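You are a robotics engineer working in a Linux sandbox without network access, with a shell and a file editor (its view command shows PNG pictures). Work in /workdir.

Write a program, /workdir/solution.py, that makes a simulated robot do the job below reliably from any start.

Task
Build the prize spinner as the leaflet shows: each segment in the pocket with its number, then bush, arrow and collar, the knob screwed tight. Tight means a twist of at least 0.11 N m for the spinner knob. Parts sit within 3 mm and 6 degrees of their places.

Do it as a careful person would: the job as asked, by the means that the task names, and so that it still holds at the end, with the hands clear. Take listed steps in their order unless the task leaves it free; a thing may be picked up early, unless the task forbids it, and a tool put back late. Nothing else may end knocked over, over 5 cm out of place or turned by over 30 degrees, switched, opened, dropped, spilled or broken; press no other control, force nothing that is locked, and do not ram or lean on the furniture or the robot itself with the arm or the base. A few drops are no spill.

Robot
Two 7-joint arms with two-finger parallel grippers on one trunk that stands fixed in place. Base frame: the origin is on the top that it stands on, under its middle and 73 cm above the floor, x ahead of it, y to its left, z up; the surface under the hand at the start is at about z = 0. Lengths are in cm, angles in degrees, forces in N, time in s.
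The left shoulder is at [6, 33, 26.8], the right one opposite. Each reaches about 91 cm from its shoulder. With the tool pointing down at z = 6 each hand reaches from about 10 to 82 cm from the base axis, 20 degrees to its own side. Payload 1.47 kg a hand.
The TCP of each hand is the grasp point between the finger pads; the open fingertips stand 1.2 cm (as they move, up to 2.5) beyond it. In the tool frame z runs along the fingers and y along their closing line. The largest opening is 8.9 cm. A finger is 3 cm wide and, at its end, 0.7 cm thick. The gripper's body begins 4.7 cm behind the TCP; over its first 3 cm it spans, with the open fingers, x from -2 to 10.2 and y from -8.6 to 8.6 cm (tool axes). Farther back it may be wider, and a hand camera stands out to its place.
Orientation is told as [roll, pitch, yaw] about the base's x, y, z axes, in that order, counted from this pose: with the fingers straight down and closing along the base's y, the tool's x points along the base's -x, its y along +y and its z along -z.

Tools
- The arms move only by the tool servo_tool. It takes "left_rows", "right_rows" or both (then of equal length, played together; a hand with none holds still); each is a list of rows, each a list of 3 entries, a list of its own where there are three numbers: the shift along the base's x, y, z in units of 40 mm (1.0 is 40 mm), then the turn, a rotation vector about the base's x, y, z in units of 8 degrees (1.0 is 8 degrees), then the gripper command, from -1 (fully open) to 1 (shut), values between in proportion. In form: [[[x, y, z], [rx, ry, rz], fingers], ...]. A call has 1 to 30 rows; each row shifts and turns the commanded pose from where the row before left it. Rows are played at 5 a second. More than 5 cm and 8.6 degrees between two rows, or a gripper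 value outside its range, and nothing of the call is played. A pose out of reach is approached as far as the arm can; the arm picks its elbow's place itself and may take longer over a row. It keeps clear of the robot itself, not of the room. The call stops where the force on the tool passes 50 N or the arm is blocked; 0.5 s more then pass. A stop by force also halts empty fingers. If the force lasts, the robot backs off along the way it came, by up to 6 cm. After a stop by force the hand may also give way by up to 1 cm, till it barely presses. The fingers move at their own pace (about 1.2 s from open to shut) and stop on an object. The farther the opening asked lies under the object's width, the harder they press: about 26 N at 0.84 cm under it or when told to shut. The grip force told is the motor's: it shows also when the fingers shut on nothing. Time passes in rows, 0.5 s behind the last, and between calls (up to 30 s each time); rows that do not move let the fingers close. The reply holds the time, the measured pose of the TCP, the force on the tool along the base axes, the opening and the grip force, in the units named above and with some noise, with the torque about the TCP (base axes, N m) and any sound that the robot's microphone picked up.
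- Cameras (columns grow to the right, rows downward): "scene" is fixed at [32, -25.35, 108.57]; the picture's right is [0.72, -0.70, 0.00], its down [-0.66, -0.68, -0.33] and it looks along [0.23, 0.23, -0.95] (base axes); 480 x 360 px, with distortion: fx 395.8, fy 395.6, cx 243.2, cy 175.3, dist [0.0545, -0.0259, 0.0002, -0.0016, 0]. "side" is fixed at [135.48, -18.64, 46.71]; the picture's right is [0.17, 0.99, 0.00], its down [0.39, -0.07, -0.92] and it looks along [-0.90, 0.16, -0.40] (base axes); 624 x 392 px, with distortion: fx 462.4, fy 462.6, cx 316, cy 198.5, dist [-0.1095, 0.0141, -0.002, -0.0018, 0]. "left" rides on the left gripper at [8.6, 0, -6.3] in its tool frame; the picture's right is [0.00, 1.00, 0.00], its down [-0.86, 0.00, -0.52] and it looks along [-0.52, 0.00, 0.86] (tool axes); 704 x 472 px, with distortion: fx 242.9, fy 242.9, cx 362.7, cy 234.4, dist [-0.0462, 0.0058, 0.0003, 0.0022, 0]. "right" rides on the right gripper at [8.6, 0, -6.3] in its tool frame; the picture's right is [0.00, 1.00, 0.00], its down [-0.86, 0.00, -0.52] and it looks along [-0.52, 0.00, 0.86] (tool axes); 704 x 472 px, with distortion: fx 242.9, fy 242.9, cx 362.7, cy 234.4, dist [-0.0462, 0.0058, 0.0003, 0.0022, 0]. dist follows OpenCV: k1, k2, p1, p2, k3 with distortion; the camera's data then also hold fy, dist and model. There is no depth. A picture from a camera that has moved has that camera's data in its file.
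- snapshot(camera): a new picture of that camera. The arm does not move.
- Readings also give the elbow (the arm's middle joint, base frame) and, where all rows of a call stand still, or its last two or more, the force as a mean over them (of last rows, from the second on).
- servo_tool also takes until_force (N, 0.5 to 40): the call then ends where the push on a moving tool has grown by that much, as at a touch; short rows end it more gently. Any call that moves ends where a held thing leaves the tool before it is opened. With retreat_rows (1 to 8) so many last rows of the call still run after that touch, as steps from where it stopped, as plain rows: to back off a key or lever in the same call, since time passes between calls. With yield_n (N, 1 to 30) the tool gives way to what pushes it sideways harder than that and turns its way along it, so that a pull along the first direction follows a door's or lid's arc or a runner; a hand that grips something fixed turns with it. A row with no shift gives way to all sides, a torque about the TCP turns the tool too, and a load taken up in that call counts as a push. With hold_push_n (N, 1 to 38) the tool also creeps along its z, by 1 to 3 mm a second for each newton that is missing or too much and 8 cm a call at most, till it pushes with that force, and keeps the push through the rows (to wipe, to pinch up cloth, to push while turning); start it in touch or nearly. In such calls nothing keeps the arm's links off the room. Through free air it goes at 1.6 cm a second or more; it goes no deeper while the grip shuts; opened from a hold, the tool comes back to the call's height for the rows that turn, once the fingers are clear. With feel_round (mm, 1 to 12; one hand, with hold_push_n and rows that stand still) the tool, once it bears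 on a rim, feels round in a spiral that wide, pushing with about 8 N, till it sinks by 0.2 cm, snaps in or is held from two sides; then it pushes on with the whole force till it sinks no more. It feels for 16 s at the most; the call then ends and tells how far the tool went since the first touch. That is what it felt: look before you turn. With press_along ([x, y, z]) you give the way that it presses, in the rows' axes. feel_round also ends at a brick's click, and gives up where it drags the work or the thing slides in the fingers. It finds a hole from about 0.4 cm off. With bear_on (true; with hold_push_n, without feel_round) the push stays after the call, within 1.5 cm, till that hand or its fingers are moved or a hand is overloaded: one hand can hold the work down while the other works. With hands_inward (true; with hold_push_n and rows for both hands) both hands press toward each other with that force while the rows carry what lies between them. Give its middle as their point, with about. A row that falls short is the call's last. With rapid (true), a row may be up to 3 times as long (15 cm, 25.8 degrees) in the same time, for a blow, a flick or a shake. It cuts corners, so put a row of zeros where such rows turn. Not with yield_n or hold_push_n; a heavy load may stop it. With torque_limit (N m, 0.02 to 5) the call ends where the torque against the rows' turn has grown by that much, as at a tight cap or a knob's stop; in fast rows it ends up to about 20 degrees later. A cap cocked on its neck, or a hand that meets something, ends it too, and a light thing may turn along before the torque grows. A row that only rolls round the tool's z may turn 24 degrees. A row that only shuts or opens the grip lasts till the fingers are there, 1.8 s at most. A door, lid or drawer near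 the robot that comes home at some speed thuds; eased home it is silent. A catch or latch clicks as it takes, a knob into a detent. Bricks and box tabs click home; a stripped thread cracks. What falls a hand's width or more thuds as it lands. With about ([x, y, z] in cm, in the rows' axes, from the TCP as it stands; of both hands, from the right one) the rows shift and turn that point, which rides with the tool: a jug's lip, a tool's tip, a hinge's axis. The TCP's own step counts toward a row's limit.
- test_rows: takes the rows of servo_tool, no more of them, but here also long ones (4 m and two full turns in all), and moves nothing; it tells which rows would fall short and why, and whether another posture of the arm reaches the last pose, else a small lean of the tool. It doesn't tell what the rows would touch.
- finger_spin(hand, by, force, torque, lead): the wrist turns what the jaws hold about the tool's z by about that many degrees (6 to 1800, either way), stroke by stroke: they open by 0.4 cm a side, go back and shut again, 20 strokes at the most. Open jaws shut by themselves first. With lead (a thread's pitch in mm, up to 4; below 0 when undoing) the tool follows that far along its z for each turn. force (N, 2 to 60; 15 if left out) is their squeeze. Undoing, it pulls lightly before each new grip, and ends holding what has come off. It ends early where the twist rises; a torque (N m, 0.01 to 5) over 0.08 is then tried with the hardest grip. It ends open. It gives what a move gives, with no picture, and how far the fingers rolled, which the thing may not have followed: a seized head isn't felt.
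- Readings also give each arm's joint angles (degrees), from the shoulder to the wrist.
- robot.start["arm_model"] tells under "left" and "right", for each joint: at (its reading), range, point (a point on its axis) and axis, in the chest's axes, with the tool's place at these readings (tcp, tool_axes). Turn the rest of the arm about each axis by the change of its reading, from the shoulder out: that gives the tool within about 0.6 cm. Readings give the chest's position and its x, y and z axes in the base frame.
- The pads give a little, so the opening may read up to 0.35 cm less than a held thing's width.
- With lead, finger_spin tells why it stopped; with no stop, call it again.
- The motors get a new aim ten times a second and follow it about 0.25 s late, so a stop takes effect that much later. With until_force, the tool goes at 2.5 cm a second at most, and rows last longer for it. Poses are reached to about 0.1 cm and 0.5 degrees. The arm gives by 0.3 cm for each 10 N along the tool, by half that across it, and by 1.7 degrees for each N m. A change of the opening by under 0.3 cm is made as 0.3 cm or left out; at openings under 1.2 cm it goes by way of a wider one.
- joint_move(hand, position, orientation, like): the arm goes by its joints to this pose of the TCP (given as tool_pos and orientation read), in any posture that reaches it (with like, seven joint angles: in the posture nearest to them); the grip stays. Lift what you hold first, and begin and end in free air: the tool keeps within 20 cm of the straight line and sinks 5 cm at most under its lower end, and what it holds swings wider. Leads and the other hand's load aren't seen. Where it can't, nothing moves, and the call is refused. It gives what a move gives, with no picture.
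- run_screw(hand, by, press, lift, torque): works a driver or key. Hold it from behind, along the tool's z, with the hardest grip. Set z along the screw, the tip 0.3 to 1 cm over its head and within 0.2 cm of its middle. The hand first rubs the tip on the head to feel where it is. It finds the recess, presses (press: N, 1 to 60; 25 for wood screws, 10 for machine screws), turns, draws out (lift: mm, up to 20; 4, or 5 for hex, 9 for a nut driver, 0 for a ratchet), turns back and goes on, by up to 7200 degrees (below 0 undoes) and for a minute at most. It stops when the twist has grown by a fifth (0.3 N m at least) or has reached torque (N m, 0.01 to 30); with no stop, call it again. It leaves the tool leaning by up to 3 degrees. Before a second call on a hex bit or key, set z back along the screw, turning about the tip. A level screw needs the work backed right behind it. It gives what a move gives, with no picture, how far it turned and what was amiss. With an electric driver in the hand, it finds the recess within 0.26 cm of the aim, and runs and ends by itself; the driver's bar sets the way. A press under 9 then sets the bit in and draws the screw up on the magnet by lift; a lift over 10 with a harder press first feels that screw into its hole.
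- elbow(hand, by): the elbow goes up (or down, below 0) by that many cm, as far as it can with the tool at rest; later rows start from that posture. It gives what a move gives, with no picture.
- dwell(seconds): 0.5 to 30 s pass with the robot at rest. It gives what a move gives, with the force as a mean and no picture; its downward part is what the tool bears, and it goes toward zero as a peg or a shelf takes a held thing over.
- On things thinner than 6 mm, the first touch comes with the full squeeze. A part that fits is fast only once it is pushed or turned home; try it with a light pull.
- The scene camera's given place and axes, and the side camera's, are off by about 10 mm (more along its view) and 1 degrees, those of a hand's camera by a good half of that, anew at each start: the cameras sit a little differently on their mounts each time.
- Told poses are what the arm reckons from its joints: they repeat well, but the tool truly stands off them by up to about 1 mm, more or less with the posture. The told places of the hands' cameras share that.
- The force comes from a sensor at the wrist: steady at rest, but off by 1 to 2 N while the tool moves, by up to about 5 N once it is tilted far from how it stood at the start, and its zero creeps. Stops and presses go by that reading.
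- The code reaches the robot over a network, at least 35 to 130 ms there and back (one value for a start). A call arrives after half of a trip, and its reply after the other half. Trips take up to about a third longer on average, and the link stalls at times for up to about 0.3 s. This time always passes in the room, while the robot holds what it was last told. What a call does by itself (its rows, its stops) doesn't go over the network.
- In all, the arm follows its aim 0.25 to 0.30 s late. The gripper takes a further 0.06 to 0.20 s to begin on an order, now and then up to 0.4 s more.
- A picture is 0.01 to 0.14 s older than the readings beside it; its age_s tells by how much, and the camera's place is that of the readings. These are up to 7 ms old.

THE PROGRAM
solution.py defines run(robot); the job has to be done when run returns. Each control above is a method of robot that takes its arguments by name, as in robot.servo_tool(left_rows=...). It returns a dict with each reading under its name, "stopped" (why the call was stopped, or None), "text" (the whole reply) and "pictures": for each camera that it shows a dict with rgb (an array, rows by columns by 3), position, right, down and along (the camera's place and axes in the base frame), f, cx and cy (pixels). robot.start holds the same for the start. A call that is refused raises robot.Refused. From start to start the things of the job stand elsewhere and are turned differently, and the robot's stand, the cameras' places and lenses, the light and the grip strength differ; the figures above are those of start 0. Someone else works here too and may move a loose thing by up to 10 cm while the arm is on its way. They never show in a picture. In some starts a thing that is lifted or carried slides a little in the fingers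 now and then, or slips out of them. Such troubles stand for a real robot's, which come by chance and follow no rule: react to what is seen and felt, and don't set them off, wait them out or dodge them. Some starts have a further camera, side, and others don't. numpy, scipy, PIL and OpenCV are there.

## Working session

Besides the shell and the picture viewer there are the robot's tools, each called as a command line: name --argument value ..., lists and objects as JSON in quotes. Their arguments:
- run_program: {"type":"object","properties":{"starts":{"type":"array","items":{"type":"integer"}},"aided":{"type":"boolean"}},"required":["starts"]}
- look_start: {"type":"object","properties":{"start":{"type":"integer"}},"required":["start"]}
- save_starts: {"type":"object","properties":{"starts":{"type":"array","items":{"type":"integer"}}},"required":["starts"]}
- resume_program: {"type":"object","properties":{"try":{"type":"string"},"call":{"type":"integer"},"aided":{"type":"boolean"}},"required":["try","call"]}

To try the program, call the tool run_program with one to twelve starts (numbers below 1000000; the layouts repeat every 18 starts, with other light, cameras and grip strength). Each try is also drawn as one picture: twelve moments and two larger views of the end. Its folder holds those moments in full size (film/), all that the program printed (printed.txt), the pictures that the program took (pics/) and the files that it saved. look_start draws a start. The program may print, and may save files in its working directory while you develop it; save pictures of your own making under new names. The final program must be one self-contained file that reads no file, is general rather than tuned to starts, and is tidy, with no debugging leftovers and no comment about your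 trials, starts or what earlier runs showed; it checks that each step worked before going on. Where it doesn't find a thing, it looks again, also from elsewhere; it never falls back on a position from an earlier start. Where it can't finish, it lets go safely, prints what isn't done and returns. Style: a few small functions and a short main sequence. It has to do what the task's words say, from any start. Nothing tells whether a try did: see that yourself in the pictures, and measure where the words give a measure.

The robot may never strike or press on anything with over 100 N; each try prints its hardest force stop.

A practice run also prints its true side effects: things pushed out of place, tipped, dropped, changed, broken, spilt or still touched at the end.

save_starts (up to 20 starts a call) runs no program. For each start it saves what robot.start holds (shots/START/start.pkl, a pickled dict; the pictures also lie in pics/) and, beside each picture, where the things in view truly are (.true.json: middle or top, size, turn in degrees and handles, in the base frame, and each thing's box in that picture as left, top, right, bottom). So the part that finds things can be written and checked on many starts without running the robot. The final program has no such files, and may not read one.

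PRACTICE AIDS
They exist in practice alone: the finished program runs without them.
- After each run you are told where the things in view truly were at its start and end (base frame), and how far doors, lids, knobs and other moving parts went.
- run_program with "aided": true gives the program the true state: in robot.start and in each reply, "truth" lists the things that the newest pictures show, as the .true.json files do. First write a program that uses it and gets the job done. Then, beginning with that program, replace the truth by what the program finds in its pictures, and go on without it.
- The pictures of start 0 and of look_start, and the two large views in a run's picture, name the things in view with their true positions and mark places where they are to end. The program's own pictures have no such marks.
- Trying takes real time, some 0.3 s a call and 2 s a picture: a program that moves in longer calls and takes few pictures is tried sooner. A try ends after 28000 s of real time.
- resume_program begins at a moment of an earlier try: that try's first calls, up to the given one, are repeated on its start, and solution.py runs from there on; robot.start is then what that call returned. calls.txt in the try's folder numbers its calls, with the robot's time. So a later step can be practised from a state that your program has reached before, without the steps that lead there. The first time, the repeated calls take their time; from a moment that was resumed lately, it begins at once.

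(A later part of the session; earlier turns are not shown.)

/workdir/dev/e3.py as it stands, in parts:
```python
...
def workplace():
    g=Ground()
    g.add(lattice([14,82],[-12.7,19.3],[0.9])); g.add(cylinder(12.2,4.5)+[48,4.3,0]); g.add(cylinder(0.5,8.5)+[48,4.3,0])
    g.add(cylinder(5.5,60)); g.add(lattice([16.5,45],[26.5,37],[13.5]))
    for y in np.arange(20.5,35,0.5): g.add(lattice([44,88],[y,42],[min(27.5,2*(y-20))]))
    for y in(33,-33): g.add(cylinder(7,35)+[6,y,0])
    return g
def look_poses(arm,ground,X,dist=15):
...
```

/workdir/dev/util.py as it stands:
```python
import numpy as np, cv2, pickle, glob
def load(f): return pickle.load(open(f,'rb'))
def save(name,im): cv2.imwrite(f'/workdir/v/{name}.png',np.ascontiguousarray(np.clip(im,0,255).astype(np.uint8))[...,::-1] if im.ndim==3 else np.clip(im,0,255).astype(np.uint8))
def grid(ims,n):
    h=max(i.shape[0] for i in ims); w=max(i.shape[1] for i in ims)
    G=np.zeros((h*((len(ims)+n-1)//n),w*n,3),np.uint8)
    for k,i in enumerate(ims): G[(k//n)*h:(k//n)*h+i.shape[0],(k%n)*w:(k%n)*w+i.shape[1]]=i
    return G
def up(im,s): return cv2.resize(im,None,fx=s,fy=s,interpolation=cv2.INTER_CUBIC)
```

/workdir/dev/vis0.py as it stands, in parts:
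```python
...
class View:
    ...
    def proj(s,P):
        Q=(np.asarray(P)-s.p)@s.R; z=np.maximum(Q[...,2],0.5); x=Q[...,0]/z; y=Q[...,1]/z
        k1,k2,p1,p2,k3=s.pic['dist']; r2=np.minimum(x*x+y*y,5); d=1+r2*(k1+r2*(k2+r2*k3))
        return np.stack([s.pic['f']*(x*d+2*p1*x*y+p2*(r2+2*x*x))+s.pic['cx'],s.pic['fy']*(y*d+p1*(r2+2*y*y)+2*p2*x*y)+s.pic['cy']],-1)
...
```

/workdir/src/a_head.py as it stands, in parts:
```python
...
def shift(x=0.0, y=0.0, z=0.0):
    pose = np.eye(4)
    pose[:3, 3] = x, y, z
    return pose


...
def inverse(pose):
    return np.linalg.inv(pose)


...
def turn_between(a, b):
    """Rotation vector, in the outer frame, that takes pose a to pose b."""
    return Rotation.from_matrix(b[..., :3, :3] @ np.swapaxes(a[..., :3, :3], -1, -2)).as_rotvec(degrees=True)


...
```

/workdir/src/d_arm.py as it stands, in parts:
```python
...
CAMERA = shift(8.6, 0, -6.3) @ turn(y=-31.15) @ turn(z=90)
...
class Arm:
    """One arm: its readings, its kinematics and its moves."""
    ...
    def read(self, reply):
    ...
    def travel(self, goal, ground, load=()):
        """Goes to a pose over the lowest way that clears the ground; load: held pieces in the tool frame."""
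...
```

View /workdir/v/o.png

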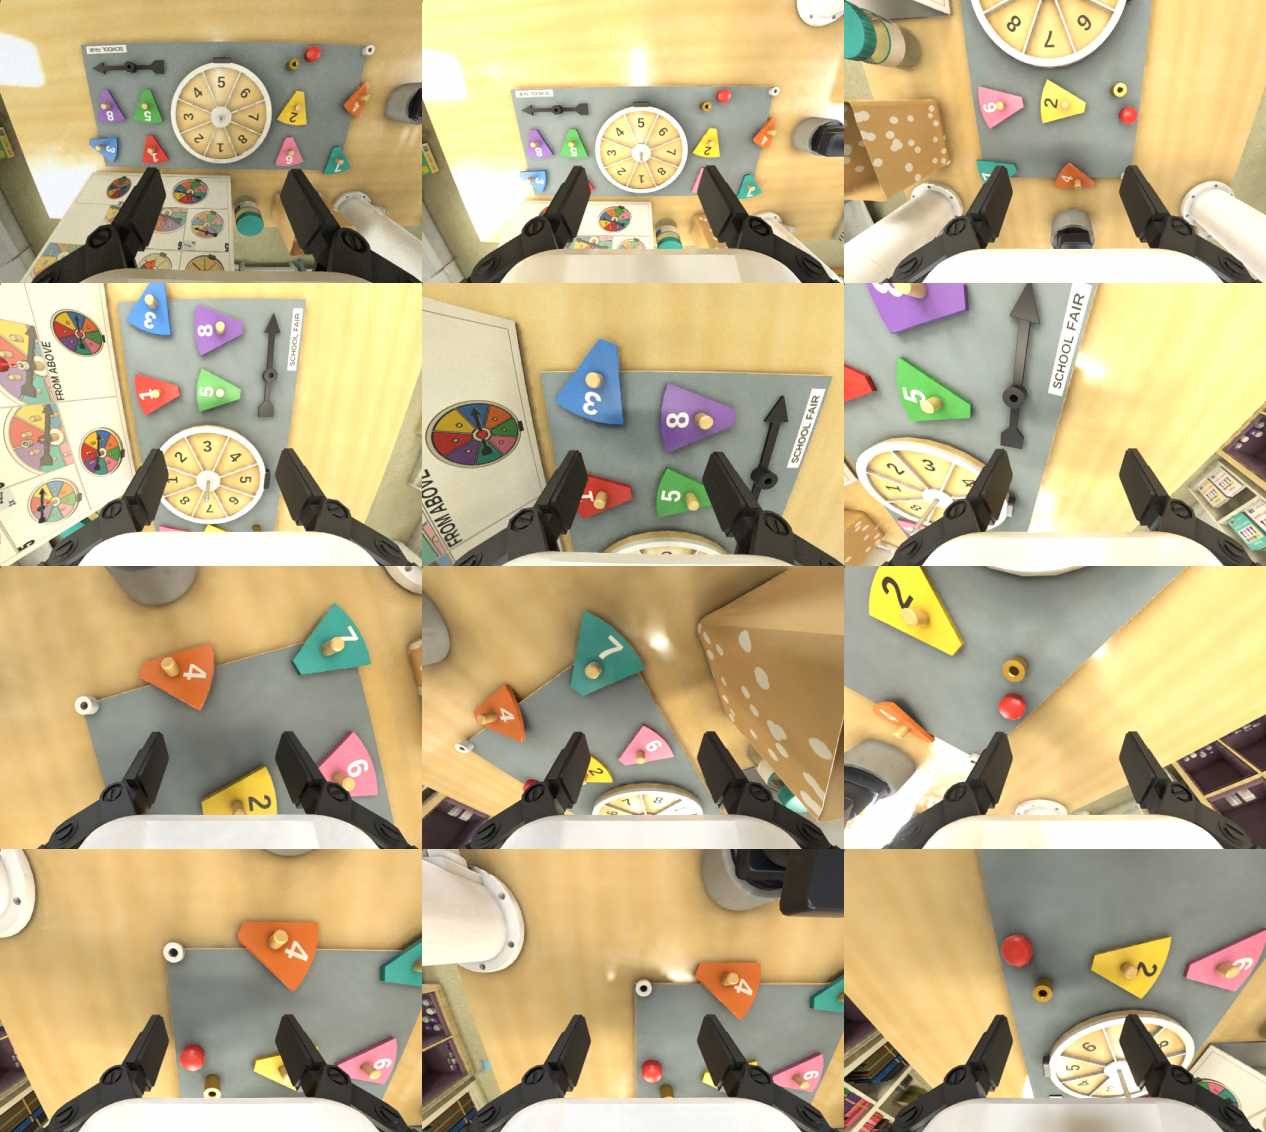

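run_program --starts '[19,22,23,27,29,30,31,32,33,35]' --aided true

```text
start 19: the program ran to its end; ended at 167 s after 109 calls; force stops 0; side effects: none; picture: runs/006_start19/film.png
truly, at the start (base frame, cm): red spinner segment middle [66.5, 13.5, 2.0], turned 6.0 degrees; yellow spinner segment middle [29.5, 2.0, 2.0], turned -8.0 degrees; blue spinner segment middle [77.0, 13.5, 2.0], turned 4.0 degrees; orange spinner segment middle [19.0, 2.0, 2.0], turned 7.0 degrees; green spinner segment middle [66.5, 2.0, 2.0], turned -5.0 degrees; pink spinner segment middle [29.5, 13.5, 2.0], turned 8.0 degrees; teal spinner segment middle [15.9, 19.4, 2.0], turned -69.0 degrees; purple spinner segment middle [81.7, 1.5, 2.0], turned 77.0 degrees; spinner bush middle [23.7, -15.3, 1.0], turned -172.0 degrees; spinner arrow middle [70.7, -7.2, 1.6], turned 0.0 degrees; spinner collar middle [17.4, 10.2, 1.4], turned 92.0 degrees; spinner knob middle [13.4, -8.4, 1.6], turned 25.0 degrees; favour jar lid middle [40.0, 31.5, 8.1], turned 180.0 degrees; favour jar middle [40.0, 31.5, 4.3], turned -180.0 degrees; kraft party bag middle [24.0, 31.5, 5.9]; prize spinner base middle [48.0, 3.8, 4.7], turned 0.0 degrees
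truly, at the end (base frame, cm): red spinner segment middle [66.5, 13.5, 2.0], turned 6.0 degrees; yellow spinner segment middle [29.5, 2.0, 2.0], turned -8.0 degrees; blue spinner segment middle [77.0, 13.5, 2.0], turned 4.0 degrees; orange spinner segment middle [19.0, 2.0, 2.0], turned 7.0 degrees; green spinner segment middle [66.5, 2.0, 2.0], turned -5.0 degrees; pink spinner segment middle [29.5, 13.5, 2.0], turned 8.0 degrees; teal spinner segment middle [15.9, 19.4, 2.0], turned -69.0 degrees; purple spinner segment middle [81.7, 1.5, 2.0], turned 77.0 degrees; spinner bush middle [23.7, -15.3, 1.0], turned -172.0 degrees; spinner arrow middle [70.7, -7.2, 1.6], turned 0.0 degrees; spinner collar middle [17.4, 10.2, 1.4], turned 92.0 degrees; spinner knob middle [13.4, -8.4, 1.6], turned 25.0 degrees; favour jar lid middle [40.0, 31.5, 8.1], turned 180.0 degrees; kraft party bag middle [24.0, 31.5, 5.9]; favour jar middle [40.0, 31.5, 4.3], turned -180.0 degrees
maxj3 19.6

start 22: the program ran to its end; ended at 138 s after 100 calls; force stops 0; side effects: none; picture: runs/006_start22/film.png
truly, at the start (base frame, cm): red spinner segment middle [66.5, 13.6, 2.0], turned 6.0 degrees; yellow spinner segment middle [29.5, 2.0, 2.0], turned -8.0 degrees; blue spinner segment middle [77.1, 15.4, 2.0], turned 83.0 degrees; orange spinner segment middle [14.4, 3.1, 2.0], turned -149.0 degrees; green spinner segment middle [66.5, 2.1, 2.0], turned -5.0 degrees; pink spinner segment middle [29.5, 13.5, 2.0], turned 8.0 degrees; teal spinner segment middle [17.1, 16.2, 2.0], turned -57.0 degrees; purple spinner segment middle [78.4, 2.2, 2.0], turned 117.0 degrees; spinner bush middle [22.0, -10.8, 2.0], turned 117.0 degrees; spinner arrow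 middle [79.0, -12.0, 1.6], turned -26.0 degrees; spinner collar middle [17.2, -12.5, 1.4], turned 164.0 degrees; spinner knob middle [13.2, -6.7, 1.5], turned -142.0 degrees; favour jar lid middle [40.0, 31.5, 8.1], turned -180.0 degrees; favour jar middle [40.0, 31.5, 4.3], turned -180.0 degrees; kraft party bag middle [24.0, 31.5, 5.9]; prize spinner base middle [48.0, 3.8, 4.7], turned 0.0 degrees
truly, at the end (base frame, cm): red spinner segment middle [66.5, 13.6, 2.0], turned 6.0 degrees; yellow spinner segment middle [29.5, 2.0, 2.0], turned -8.0 degrees; blue spinner segment middle [77.1, 15.4, 2.0], turned 83.0 degrees; orange spinner segment middle [14.4, 3.1, 2.0], turned -149.0 degrees; green spinner segment middle [66.5, 2.1, 2.0], turned -5.0 degrees; pink spinner segment middle [29.5, 13.5, 2.0], turned 8.0 degrees; teal spinner segment middle [17.1, 16.2, 2.0], turned -57.0 degrees; purple spinner segment middle [78.4, 2.2, 2.0], turned 117.0 degrees; spinner bush middle [22.0, -10.8, 2.0], turned 117.0 degrees; spinner arrow middle [79.0, -12.0, 1.6], turned -26.0 degrees; spinner collar middle [17.2, -12.5, 1.4], turned 164.0 degrees; spinner knob middle [13.2, -6.7, 1.5], turned -142.0 degrees; favour jar lid middle [40.0, 31.5, 8.1], turned -180.0 degrees; kraft party bag middle [24.0, 31.5, 5.9]; favour jar middle [40.0, 31.5, 4.3], turned -180.0 degrees
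maxj3 12.6

start 23: the program ran to its end; ended at 149 s after 104 calls; force stops 0; side effects: none; picture: runs/006_start23/film.png
truly, at the start (base frame, cm): red spinner segment middle [66.5, 13.6, 2.0], turned 6.0 degrees; yellow spinner segment middle [29.5, 2.0, 2.0], turned -8.0 degrees; blue spinner segment middle [81.3, 13.7, 2.0], turned -96.0 degrees; orange spinner segment middle [12.6, -3.2, 1.7], turned -154.0 degrees; green spinner segment middle [66.5, 2.1, 2.0], turned -5.0 degrees; pink spinner segment middle [29.5, 13.5, 2.0], turned 8.0 degrees; teal spinner segment middle [15.9, 12.4, 2.0], turned 5.0 degrees; purple spinner segment middle [82.4, 2.9, 1.9], turned 10.0 degrees; spinner bush middle [32.0, -7.7, 2.0], turned 0.0 degrees; spinner arrow middle [71.3, -13.5, 1.6], turned -99.0 degrees; spinner collar middle [21.6, -8.2, 1.4], turned 142.0 degrees; spinner knob middle [24.7, -13.7, 1.5], turned 30.0 degrees; favour jar lid middle [40.0, 31.5, 8.1], turned -180.0 degrees; favour jar middle [40.0, 31.5, 4.3], turned -180.0 degrees; kraft party bag middle [24.0, 31.5, 5.9]; prize spinner base middle [48.0, 3.8, 4.7], turned 0.0 degrees
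truly, at the end (base frame, cm): red spinner segment middle [66.5, 13.6, 2.0], turned 6.0 degrees; yellow spinner segment middle [29.5, 2.0, 2.0], turned -8.0 degrees; blue spinner segment middle [81.3, 13.7, 2.0], turned -96.0 degrees; orange spinner segment middle [12.6, -3.2, 1.7], turned -154.0 degrees; green spinner segment middle [66.5, 2.1, 2.0], turned -5.0 degrees; pink spinner segment middle [29.5, 13.5, 2.0], turned 8.0 degrees; teal spinner segment middle [15.9, 12.4, 2.0], turned 5.0 degrees; purple spinner segment middle [82.4, 2.9, 1.9], turned 10.0 degrees; spinner bush middle [32.0, -7.7, 2.0], turned 0.0 degrees; spinner arrow middle [71.3, -13.5, 1.6], turned -99.0 degrees; spinner collar middle [21.6, -8.2, 1.4], turned 142.0 degrees; spinner knob middle [24.7, -13.7, 1.5], turned 30.0 degrees; favour jar lid middle [40.0, 31.5, 8.1], turned -180.0 degrees; kraft party bag middle [24.0, 31.5, 5.9]; favour jar middle [40.0, 31.5, 4.3], turned -180.0 degrees
truly, parts that move: second chair seat turns from 0 (shut) to 360 (open) degrees: 0 at the start, 0 to 0 on the way, 0 at the end
maxj3 14.2

start 27: the program ran to its end; ended at 141 s after 103 calls; force stops 0; side effects: none; picture: runs/006_start27/film.png
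truly, at the start (base frame, cm): red spinner segment middle [66.5, 13.6, 2.0], turned 6.0 degrees; yellow spinner segment middle [29.5, 2.0, 2.0], turned -8.0 degrees; blue spinner segment middle [79.4, 14.2, 2.0], turned 3.0 degrees; orange spinner segment middle [16.1, -0.7, 2.0], turned 44.0 degrees; green spinner segment middle [66.5, 2.1, 2.0], turned -5.0 degrees; pink spinner segment middle [29.5, 13.5, 2.0], turned 8.0 degrees; teal spinner segment middle [19.0, 13.5, 2.0], turned -6.0 degrees; purple spinner segment middle [77.0, 2.1, 2.0], turned 3.0 degrees; spinner bush middle [24.9, -15.4, 1.0], turned 16.0 degrees; spinner arrow middle [70.7, -7.2, 1.6], turned 0.0 degrees; spinner collar middle [28.8, -8.0, 1.4], turned 73.0 degrees; spinner knob middle [19.2, -11.4, 1.8], turned -49.0 degrees; favour jar lid middle [40.0, 31.5, 8.1], turned -180.0 degrees; favour jar middle [40.0, 31.5, 4.3], turned -180.0 degrees; leaflet middle [66.0, 31.1, 13.3], turned 0.0 degrees; kraft party bag middle [24.0, 31.5, 5.9]
truly, at the end (base frame, cm): red spinner segment middle [66.5, 13.6, 2.0], turned 6.0 degrees; yellow spinner segment middle [29.5, 2.0, 2.0], turned -8.0 degrees; blue spinner segment middle [79.4, 14.2, 2.0], turned 3.0 degrees; orange spinner segment middle [16.1, -0.7, 2.0], turned 44.0 degrees; green spinner segment middle [66.5, 2.1, 2.0], turned -5.0 degrees; pink spinner segment middle [29.5, 13.5, 2.0], turned 8.0 degrees; teal spinner segment middle [19.0, 13.5, 2.0], turned -6.0 degrees; purple spinner segment middle [77.0, 2.1, 2.0], turned 3.0 degrees; spinner bush middle [24.9, -15.4, 1.0], turned 16.0 degrees; spinner arrow middle [70.7, -7.2, 1.6], turned 0.0 degrees; spinner collar middle [28.8, -8.0, 1.4], turned 73.0 degrees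; spinner knob middle [19.2, -11.4, 1.8], turned -49.0 degrees; favour jar lid middle [40.0, 31.5, 8.1], turned -180.0 degrees; kraft party bag middle [24.0, 31.5, 5.9]; favour jar middle [40.0, 31.5, 4.3], turned -180.0 degrees
maxj3 14.2

start 29: the program ran to its end; ended at 136 s after 98 calls; force stops 0; side effects: none; picture: runs/006_start29/film.png
truly, at the start (base frame, cm): red spinner segment middle [66.5, 13.6, 2.0], turned 6.0 degrees; yellow spinner segment middle [29.5, 2.0, 2.0], turned -8.0 degrees; blue spinner segment middle [77.8, 10.2, 2.0], turned -101.0 degrees; orange spinner segment middle [16.9, 1.3, 2.0], turned -4.0 degrees; green spinner segment middle [66.5, 2.1, 2.0], turned -5.0 degrees; pink spinner segment middle [29.5, 13.5, 2.0], turned 8.0 degrees; teal spinner segment middle [19.0, 13.5, 2.0], turned -6.0 degrees; purple spinner segment middle [83.5, -1.3, 1.8], turned 86.0 degrees; spinner bush middle [25.2, -5.6, 2.0], turned -177.0 degrees; spinner arrow middle [69.1, -14.6, 1.4], turned -122.0 degrees; spinner collar middle [19.7, -13.3, 1.1], turned -7.0 degrees; spinner knob middle [24.4, -11.4, 1.8], turned 125.0 degrees; favour jar lid middle [40.0, 31.5, 8.1], turned -180.0 degrees; favour jar middle [40.0, 31.5, 4.3], turned -180.0 degrees; kraft party bag middle [24.0, 31.5, 5.9]; prize spinner base middle [48.0, 3.8, 4.7], turned 0.0 degrees
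truly, at the end (base frame, cm): red spinner segment middle [66.5, 13.6, 2.0], turned 6.0 degrees; yellow spinner segment middle [29.5, 2.0, 2.0], turned -8.0 degrees; blue spinner segment middle [77.8, 10.2, 2.0], turned -101.0 degrees; orange spinner segment middle [16.9, 1.3, 2.0], turned -4.0 degrees; green spinner segment middle [66.5, 2.1, 2.0], turned -5.0 degrees; pink spinner segment middle [29.5, 13.5, 2.0], turned 8.0 degrees; teal spinner segment middle [19.0, 13.5, 2.0], turned -6.0 degrees; purple spinner segment middle [83.5, -1.3, 1.8], turned 86.0 degrees; spinner bush middle [25.2, -5.6, 2.0], turned -177.0 degrees; spinner arrow middle [69.1, -14.6, 1.4], turned -122.0 degrees; spinner collar middle [19.7, -13.3, 1.1], turned -7.0 degrees; spinner knob middle [24.4, -11.4, 1.8], turned 125.0 degrees; favour jar lid middle [40.0, 31.5, 8.1], turned -180.0 degrees; kraft party bag middle [24.0, 31.5, 5.9]; favour jar middle [40.0, 31.5, 4.3], turned -180.0 degrees
maxj3 12.9

start 30: the program ran to its end; ended at 160 s after 107 calls; force stops 0; side effects: none; picture: runs/006_start30/film.png
truly, at the start (base frame, cm): red spinner segment middle [66.5, 13.6, 2.0], turned 6.0 degrees; yellow spinner segment middle [29.5, 2.0, 2.0], turned -8.0 degrees; blue spinner segment middle [77.0, 13.6, 2.0], turned 4.0 degrees; orange spinner segment middle [19.0, 2.0, 2.0], turned 7.0 degrees; green spinner segment middle [66.5, 2.1, 2.0], turned -5.0 degrees; pink spinner segment middle [29.5, 13.5, 2.0], turned 8.0 degrees; teal spinner segment middle [13.5, 16.2, 1.9], turned 18.0 degrees; purple spinner segment middle [77.0, 2.1, 2.0], turned 3.0 degrees; spinner bush middle [32.0, -7.7, 2.0], turned 0.0 degrees; spinner arrow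 middle [75.7, -13.2, 1.4], turned 1.0 degrees; spinner collar middle [25.7, -6.0, 1.4], turned 91.0 degrees; spinner knob middle [24.6, -12.3, 1.8], turned -27.0 degrees; favour jar lid middle [40.0, 31.5, 8.1], turned -180.0 degrees; favour jar middle [40.0, 31.5, 4.3], turned -180.0 degrees; kraft party bag middle [24.0, 31.5, 5.9]; prize spinner base middle [48.0, 3.8, 4.7], turned 0.0 degrees
truly, at the end (base frame, cm): red spinner segment middle [66.5, 13.6, 2.0], turned 6.0 degrees; yellow spinner segment middle [29.5, 2.0, 2.0], turned -8.0 degrees; blue spinner segment middle [77.0, 13.6, 2.0], turned 4.0 degrees; orange spinner segment middle [19.0, 2.0, 2.0], turned 7.0 degrees; green spinner segment middle [66.5, 2.1, 2.0], turned -5.0 degrees; pink spinner segment middle [29.5, 13.5, 2.0], turned 8.0 degrees; teal spinner segment middle [13.5, 16.2, 1.9], turned 18.0 degrees; purple spinner segment middle [77.0, 2.1, 2.0], turned 3.0 degrees; spinner bush middle [32.0, -7.7, 2.0], turned 0.0 degrees; spinner arrow middle [75.7, -13.2, 1.4], turned 1.0 degrees; spinner collar middle [25.7, -6.0, 1.4], turned 91.0 degrees; spinner knob middle [24.6, -12.3, 1.8], turned -27.0 degrees; favour jar lid middle [40.0, 31.5, 8.1], turned -180.0 degrees; kraft party bag middle [24.0, 31.5, 5.9]; favour jar middle [40.0, 31.5, 4.3], turned -180.0 degrees
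maxj3 14.6

start 31: the program ran to its end; ended at 135 s after 99 calls; force stops 0; side effects: none; picture: runs/006_start31/film.png
truly, at the start (base frame, cm): red spinner segment middle [66.5, 13.5, 2.0], turned 6.0 degrees; yellow spinner segment middle [29.5, 2.0, 2.0], turned -8.0 degrees; blue spinner segment middle [82.2, 11.9, 2.0], turned 91.0 degrees; orange spinner segment middle [14.9, 4.1, 2.0], turned 3.0 degrees; green spinner segment middle [66.5, 2.0, 2.0], turned -5.0 degrees; pink spinner segment middle [29.5, 13.5, 2.0], turned 8.0 degrees; teal spinner segment middle [14.6, 20.6, 1.8], turned -130.0 degrees; purple spinner segment middle [77.0, 2.0, 2.0], turned 3.0 degrees; spinner bush middle [27.2, -15.2, 1.0], turned -8.0 degrees; spinner arrow middle [70.7, -7.2, 1.6], turned 0.0 degrees; spinner collar middle [15.2, -11.5, 1.4], turned -128.0 degrees; spinner knob middle [21.4, -8.0, 1.8], turned -80.0 degrees; favour jar lid middle [40.0, 31.5, 8.1], turned 180.0 degrees; favour jar middle [40.0, 31.5, 4.3], turned -180.0 degrees; kraft party bag middle [24.0, 31.5, 5.9]; prize spinner base middle [48.0, 3.8, 4.7], turned 0.0 degrees
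truly, at the end (base frame, cm): red spinner segment middle [66.5, 13.5, 2.0], turned 6.0 degrees; yellow spinner segment middle [29.5, 2.0, 2.0], turned -8.0 degrees; blue spinner segment middle [82.2, 11.9, 2.0], turned 91.0 degrees; orange spinner segment middle [14.9, 4.1, 2.0], turned 3.0 degrees; green spinner segment middle [66.5, 2.0, 2.0], turned -5.0 degrees; pink spinner segment middle [29.5, 13.5, 2.0], turned 8.0 degrees; teal spinner segment middle [14.6, 20.6, 1.8], turned -130.0 degrees; purple spinner segment middle [77.0, 2.0, 2.0], turned 3.0 degrees; spinner bush middle [27.2, -15.2, 1.0], turned -8.0 degrees; spinner arrow middle [70.7, -7.2, 1.6], turned 0.0 degrees; spinner collar middle [15.2, -11.5, 1.4], turned -128.0 degrees; spinner knob middle [21.4, -8.0, 1.8], turned -80.0 degrees; favour jar lid middle [40.0, 31.5, 8.1], turned 180.0 degrees; kraft party bag middle [24.0, 31.5, 5.9]; favour jar middle [40.0, 31.5, 4.3], turned -180.0 degrees
maxj3 12.4

start 32: the program ran to its end; ended at 133 s after 101 calls; force stops 0; side effects: none; picture: runs/006_start32/film.png
truly, at the start (base frame, cm): red spinner segment middle [66.5, 13.6, 2.0], turned 6.0 degrees; yellow spinner segment middle [29.5, 2.0, 2.0], turned -8.0 degrees; blue spinner segment middle [82.5, 14.9, 1.9], turned -105.0 degrees; orange spinner segment middle [14.2, 3.5, 2.0], turned -70.0 degrees; green spinner segment middle [66.5, 2.1, 2.0], turned -5.0 degrees; pink spinner segment middle [29.5, 13.5, 2.0], turned 8.0 degrees; teal spinner segment middle [14.5, 15.4, 2.0], turned -25.0 degrees; purple spinner segment middle [82.3, 1.3, 2.0], turned -4.0 degrees; spinner bush middle [14.4, -5.6, 2.0], turned 138.0 degrees; spinner arrow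 middle [70.7, -7.2, 1.6], turned 0.0 degrees; spinner collar middle [28.7, -6.3, 1.4], turned -135.0 degrees; spinner knob middle [22.1, -11.6, 1.8], turned -91.0 degrees; favour jar lid middle [40.0, 31.5, 8.1], turned -180.0 degrees; favour jar middle [40.0, 31.5, 4.3], turned -180.0 degrees; prize spinner base middle [48.0, 3.8, 4.7], turned 0.0 degrees; spinner kit board middle [48.0, 3.3, 0.5], turned 0.0 degrees
truly, at the end (base frame, cm): red spinner segment middle [66.5, 13.6, 2.0], turned 6.0 degrees; yellow spinner segment middle [29.5, 2.0, 2.0], turned -8.0 degrees; blue spinner segment middle [82.5, 14.9, 1.9], turned -105.0 degrees; orange spinner segment middle [14.2, 3.5, 2.0], turned -70.0 degrees; green spinner segment middle [66.5, 2.1, 2.0], turned -5.0 degrees; pink spinner segment middle [29.5, 13.5, 2.0], turned 8.0 degrees; teal spinner segment middle [14.5, 15.4, 2.0], turned -25.0 degrees; purple spinner segment middle [82.3, 1.3, 2.0], turned -4.0 degrees; spinner bush middle [14.4, -5.6, 2.0], turned 138.0 degrees; spinner arrow middle [70.7, -7.2, 1.6], turned 0.0 degrees; spinner collar middle [28.7, -6.3, 1.4], turned -135.0 degrees; spinner knob middle [22.1, -11.6, 1.8], turned -91.0 degrees; favour jar lid middle [40.0, 31.5, 8.1], turned -180.0 degrees; kraft party bag middle [24.0, 31.5, 5.9]; favour jar middle [40.0, 31.5, 4.3], turned -180.0 degrees
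maxj3 13.4

start 33: the program ran to its end; ended at 135 s after 102 calls; force stops 0; side effects: none; picture: runs/006_start33/film.png
truly, at the start (base frame, cm): red spinner segment middle [66.5, 13.6, 2.0], turned 6.0 degrees; yellow spinner segment middle [18.5, 5.8, 2.0], turned 167.0 degrees; blue spinner segment middle [77.0, 13.6, 2.0], turned 4.0 degrees; orange spinner segment middle [13.7, -6.4, 2.0], turned -86.0 degrees; green spinner segment middle [66.5, 2.1, 2.0], turned -5.0 degrees; pink spinner segment middle [29.5, 13.5, 2.0], turned 8.0 degrees; teal spinner segment middle [14.4, 18.1, 2.0], turned -82.0 degrees; purple spinner segment middle [79.7, 2.2, 2.0], turned 81.0 degrees; spinner bush middle [26.1, 5.2, 2.0], turned 89.0 degrees; spinner arrow middle [70.7, -7.2, 1.6], turned 0.0 degrees; spinner collar middle [25.8, -14.0, 0.9], turned -174.0 degrees; spinner knob middle [21.2, -10.3, 1.8], turned -1.0 degrees; favour jar lid middle [40.0, 31.5, 8.1], turned -180.0 degrees; favour jar middle [40.0, 31.5, 4.3], turned -180.0 degrees; leaflet middle [66.0, 31.1, 13.3], turned 0.0 degrees; kraft party bag middle [24.0, 31.5, 5.9]
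truly, at the end (base frame, cm): red spinner segment middle [66.5, 13.6, 2.0], turned 6.0 degrees; yellow spinner segment middle [18.5, 5.8, 2.0], turned 167.0 degrees; blue spinner segment middle [77.0, 13.6, 2.0], turned 4.0 degrees; orange spinner segment middle [13.7, -6.4, 2.0], turned -86.0 degrees; green spinner segment middle [66.5, 2.1, 2.0], turned -5.0 degrees; pink spinner segment middle [29.5, 13.5, 2.0], turned 8.0 degrees; teal spinner segment middle [14.4, 18.1, 2.0], turned -82.0 degrees; purple spinner segment middle [79.7, 2.2, 2.0], turned 81.0 degrees; spinner bush middle [26.1, 5.2, 2.0], turned 89.0 degrees; spinner arrow middle [70.7, -7.2, 1.6], turned 0.0 degrees; spinner collar middle [25.8, -14.0, 0.9], turned -174.0 degrees; spinner knob middle [21.2, -10.3, 1.8], turned -1.0 degrees; favour jar lid middle [40.0, 31.5, 8.1], turned -180.0 degrees; kraft party bag middle [24.0, 31.5, 5.9]; favour jar middle [40.0, 31.5, 4.3], turned -180.0 degrees
truly, parts that move: second chair seat turns from 0 (shut) to 360 (open) degrees: 0 at the start, 0 to 0 on the way, 0 at the end
maxj3 9.0

start 35: the program ran to its end; ended at 148 s after 104 calls; force stops 0; side effects: none; picture: runs/006_start35/film.png
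truly, at the start (base frame, cm): red spinner segment middle [66.5, 13.6, 2.0], turned 6.0 degrees; yellow spinner segment middle [29.5, 2.0, 2.0], turned -8.0 degrees; blue spinner segment middle [77.0, 13.6, 2.0], turned 4.0 degrees; orange spinner segment middle [16.0, 2.2, 2.0], turned -4.0 degrees; green spinner segment middle [66.5, 2.1, 2.0], turned -5.0 degrees; pink spinner segment middle [29.5, 13.5, 2.0], turned 8.0 degrees; teal spinner segment middle [19.0, 13.5, 2.0], turned -6.0 degrees; purple spinner segment middle [77.0, 2.1, 2.0], turned 3.0 degrees; spinner bush middle [21.2, -14.0, 1.5], turned -81.0 degrees; spinner arrow middle [76.1, -14.8, 1.4], turned -86.0 degrees; spinner collar middle [29.0, -12.6, 1.4], turned -141.0 degrees; spinner knob middle [14.2, -10.1, 1.8], turned 179.0 degrees; favour jar lid middle [40.0, 31.5, 8.1], turned -180.0 degrees; favour jar middle [40.0, 31.5, 4.3], turned -180.0 degrees; leaflet middle [66.0, 31.1, 13.3], turned 0.0 degrees; kraft party bag middle [24.0, 31.5, 5.9]
truly, at the end (base frame, cm): red spinner segment middle [66.5, 13.6, 2.0], turned 6.0 degrees; yellow spinner segment middle [29.5, 2.0, 2.0], turned -8.0 degrees; blue spinner segment middle [77.0, 13.6, 2.0], turned 4.0 degrees; orange spinner segment middle [16.0, 2.2, 2.0], turned -4.0 degrees; green spinner segment middle [66.5, 2.1, 2.0], turned -5.0 degrees; pink spinner segment middle [29.5, 13.5, 2.0], turned 8.0 degrees; teal spinner segment middle [19.0, 13.5, 2.0], turned -6.0 degrees; purple spinner segment middle [77.0, 2.1, 2.0], turned 3.0 degrees; spinner bush middle [21.2, -14.0, 1.5], turned -81.0 degrees; spinner arrow middle [76.1, -14.8, 1.4], turned -86.0 degrees; spinner collar middle [29.0, -12.6, 1.4], turned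 -141.0 degrees; spinner knob middle [14.2, -10.1, 1.8], turned 179.0 degrees; favour jar lid middle [40.0, 31.5, 8.1], turned -180.0 degrees; kraft party bag middle [24.0, 31.5, 5.9]; favour jar middle [40.0, 31.5, 4.3], turned -180.0 degrees
maxj3 13.3
```

```bash
cd /workdir
cat > dev/t4.py <<'EOF'
import sys; sys.path.insert(0,'dev')
from util import *; from vis0 import *
out=[]
for f in sorted(glob.glob('runs/00[56]*/data.pkl')):
    for d in load(f):
        if d['tag'] in('bush','collar'):
            v=View(d['pic']); c=v.proj(np.array(d['truth']['spinner '+d['tag']]['centre'])).astype(int)
            out.append(up(d['pic']['rgb'][max(0,c[1]-38):c[1]+38,max(0,c[0]-38):c[0]+38],1.5))
save('o',grid(out,12))
EOF
python3 dev/t4.py
```

```text
(no output)
```

View /workdir/v/o.png

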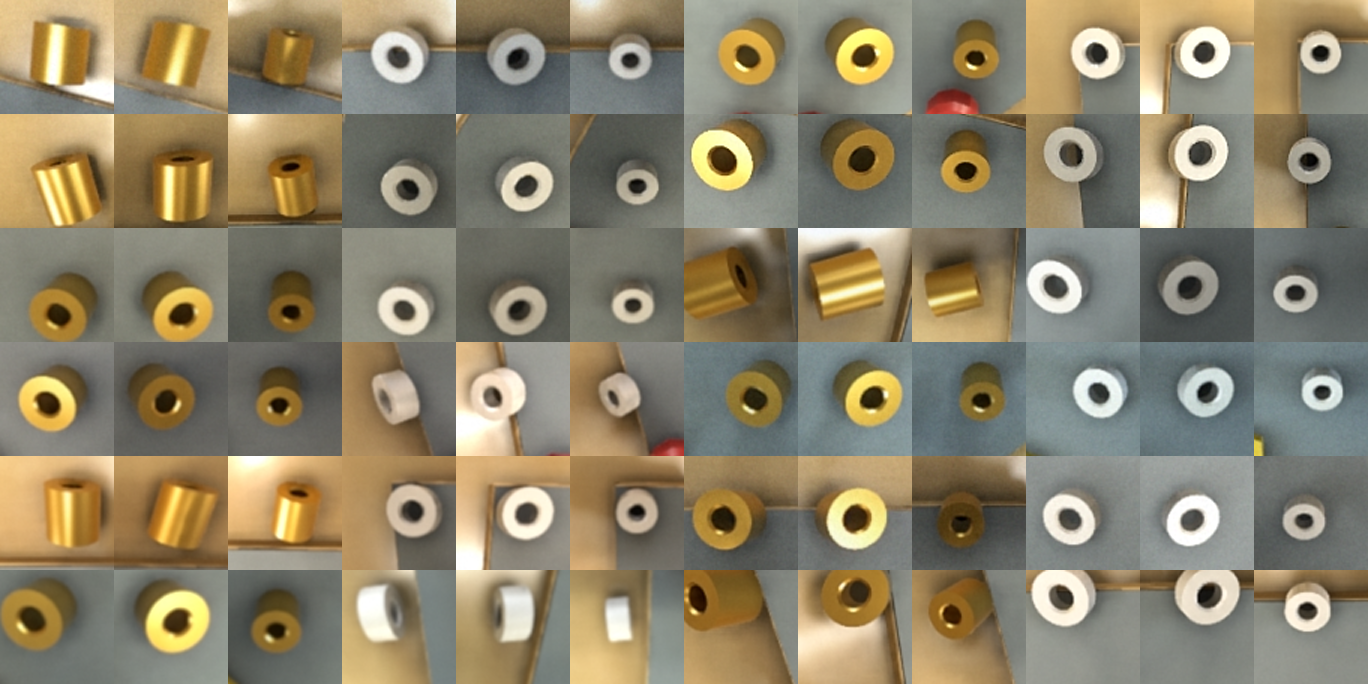

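```bash
cd /workdir; python3 - <<'EOF'
import pickle,numpy as np
exec(open('src/a_head.py').read()+open('src/d_arm.py').read())
np.set_printoptions(precision=2,suppress=True,linewidth=150)
for s in range(8):
    class R: start=pickle.load(open(f'shots/{s}/start.pkl','rb'))
    for h in('left','right'):
        a=Arm(R,h); p=R.start['pictures'][h]; C=shift(*p['position']); C[:3,:3]=np.array([p['right'],p['down'],p['along']]).T
        M=inverse(a.pose)@C; print(h,M[:3,3],turn_between(CAMERA,M),p['f'],p['cx'],p['cy'],p['dist'][0],end=' ')
    print()
EOF
```

```text
left [ 8.51 -0.03 -6.29] [-0.07 -0.03 -0.02] 242.9 362.7 234.4 -0.0462 right [ 8.64 -0.01 -6.29] [-0.01 -0.02 -0.01] 242.9 362.7 234.4 -0.0462 
left [ 8.72 -0.06 -6.3 ] [ 0.04 -0.08  0.02] 242.9 362.7 234.4 -0.0462 right [ 8.59 -0.02 -6.28] [ 0.05 -0.07  0.05] 242.9 362.7 234.4 -0.0462 
left [ 8.54 -0.02 -6.29] [0.05 0.02 0.07] 242.9 362.7 234.4 -0.0462 right [ 8.65 -0.   -6.3 ] [0.06 0.04 0.1 ] 242.9 362.7 234.4 -0.0462 
left [ 8.73 -0.06 -6.26] [-0.02 -0.04 -0.07] 242.9 362.7 234.4 -0.0462 right [ 8.6   0.02 -6.27] [ 0.04  0.04 -0.12] 242.9 362.7 234.4 -0.0462 
left [ 8.71 -0.07 -6.27] [-0.01  0.01 -0.04] 242.9 362.7 234.4 -0.0462 right [ 8.61  0.04 -6.3 ] [-0.03  0.05 -0.01] 242.9 362.7 234.4 -0.0462 
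left [ 8.54  0.05 -6.25] [-0.07 -0.03  0.08] 242.9 362.7 234.4 -0.0462 right [ 8.63 -0.02 -6.29] [-0.06 -0.01  0.09] 242.9 362.7 234.4 -0.0462 
left [ 8.64 -0.09 -6.28] [ 0.12  0.07 -0.04] 242.9 362.7 234.4 -0.0462 right [ 8.63  0.03 -6.3 ] [0.13 0.1  0.02] 242.9 362.7 234.4 -0.0462 
left [ 8.68  0.07 -6.31] [ 0.01 -0.01  0.02] 242.9 362.7 234.4 -0.0462 right [ 8.59 -0.01 -6.29] [0.05 0.07 0.03] 242.9 362.7 234.4 -0.0462 
```

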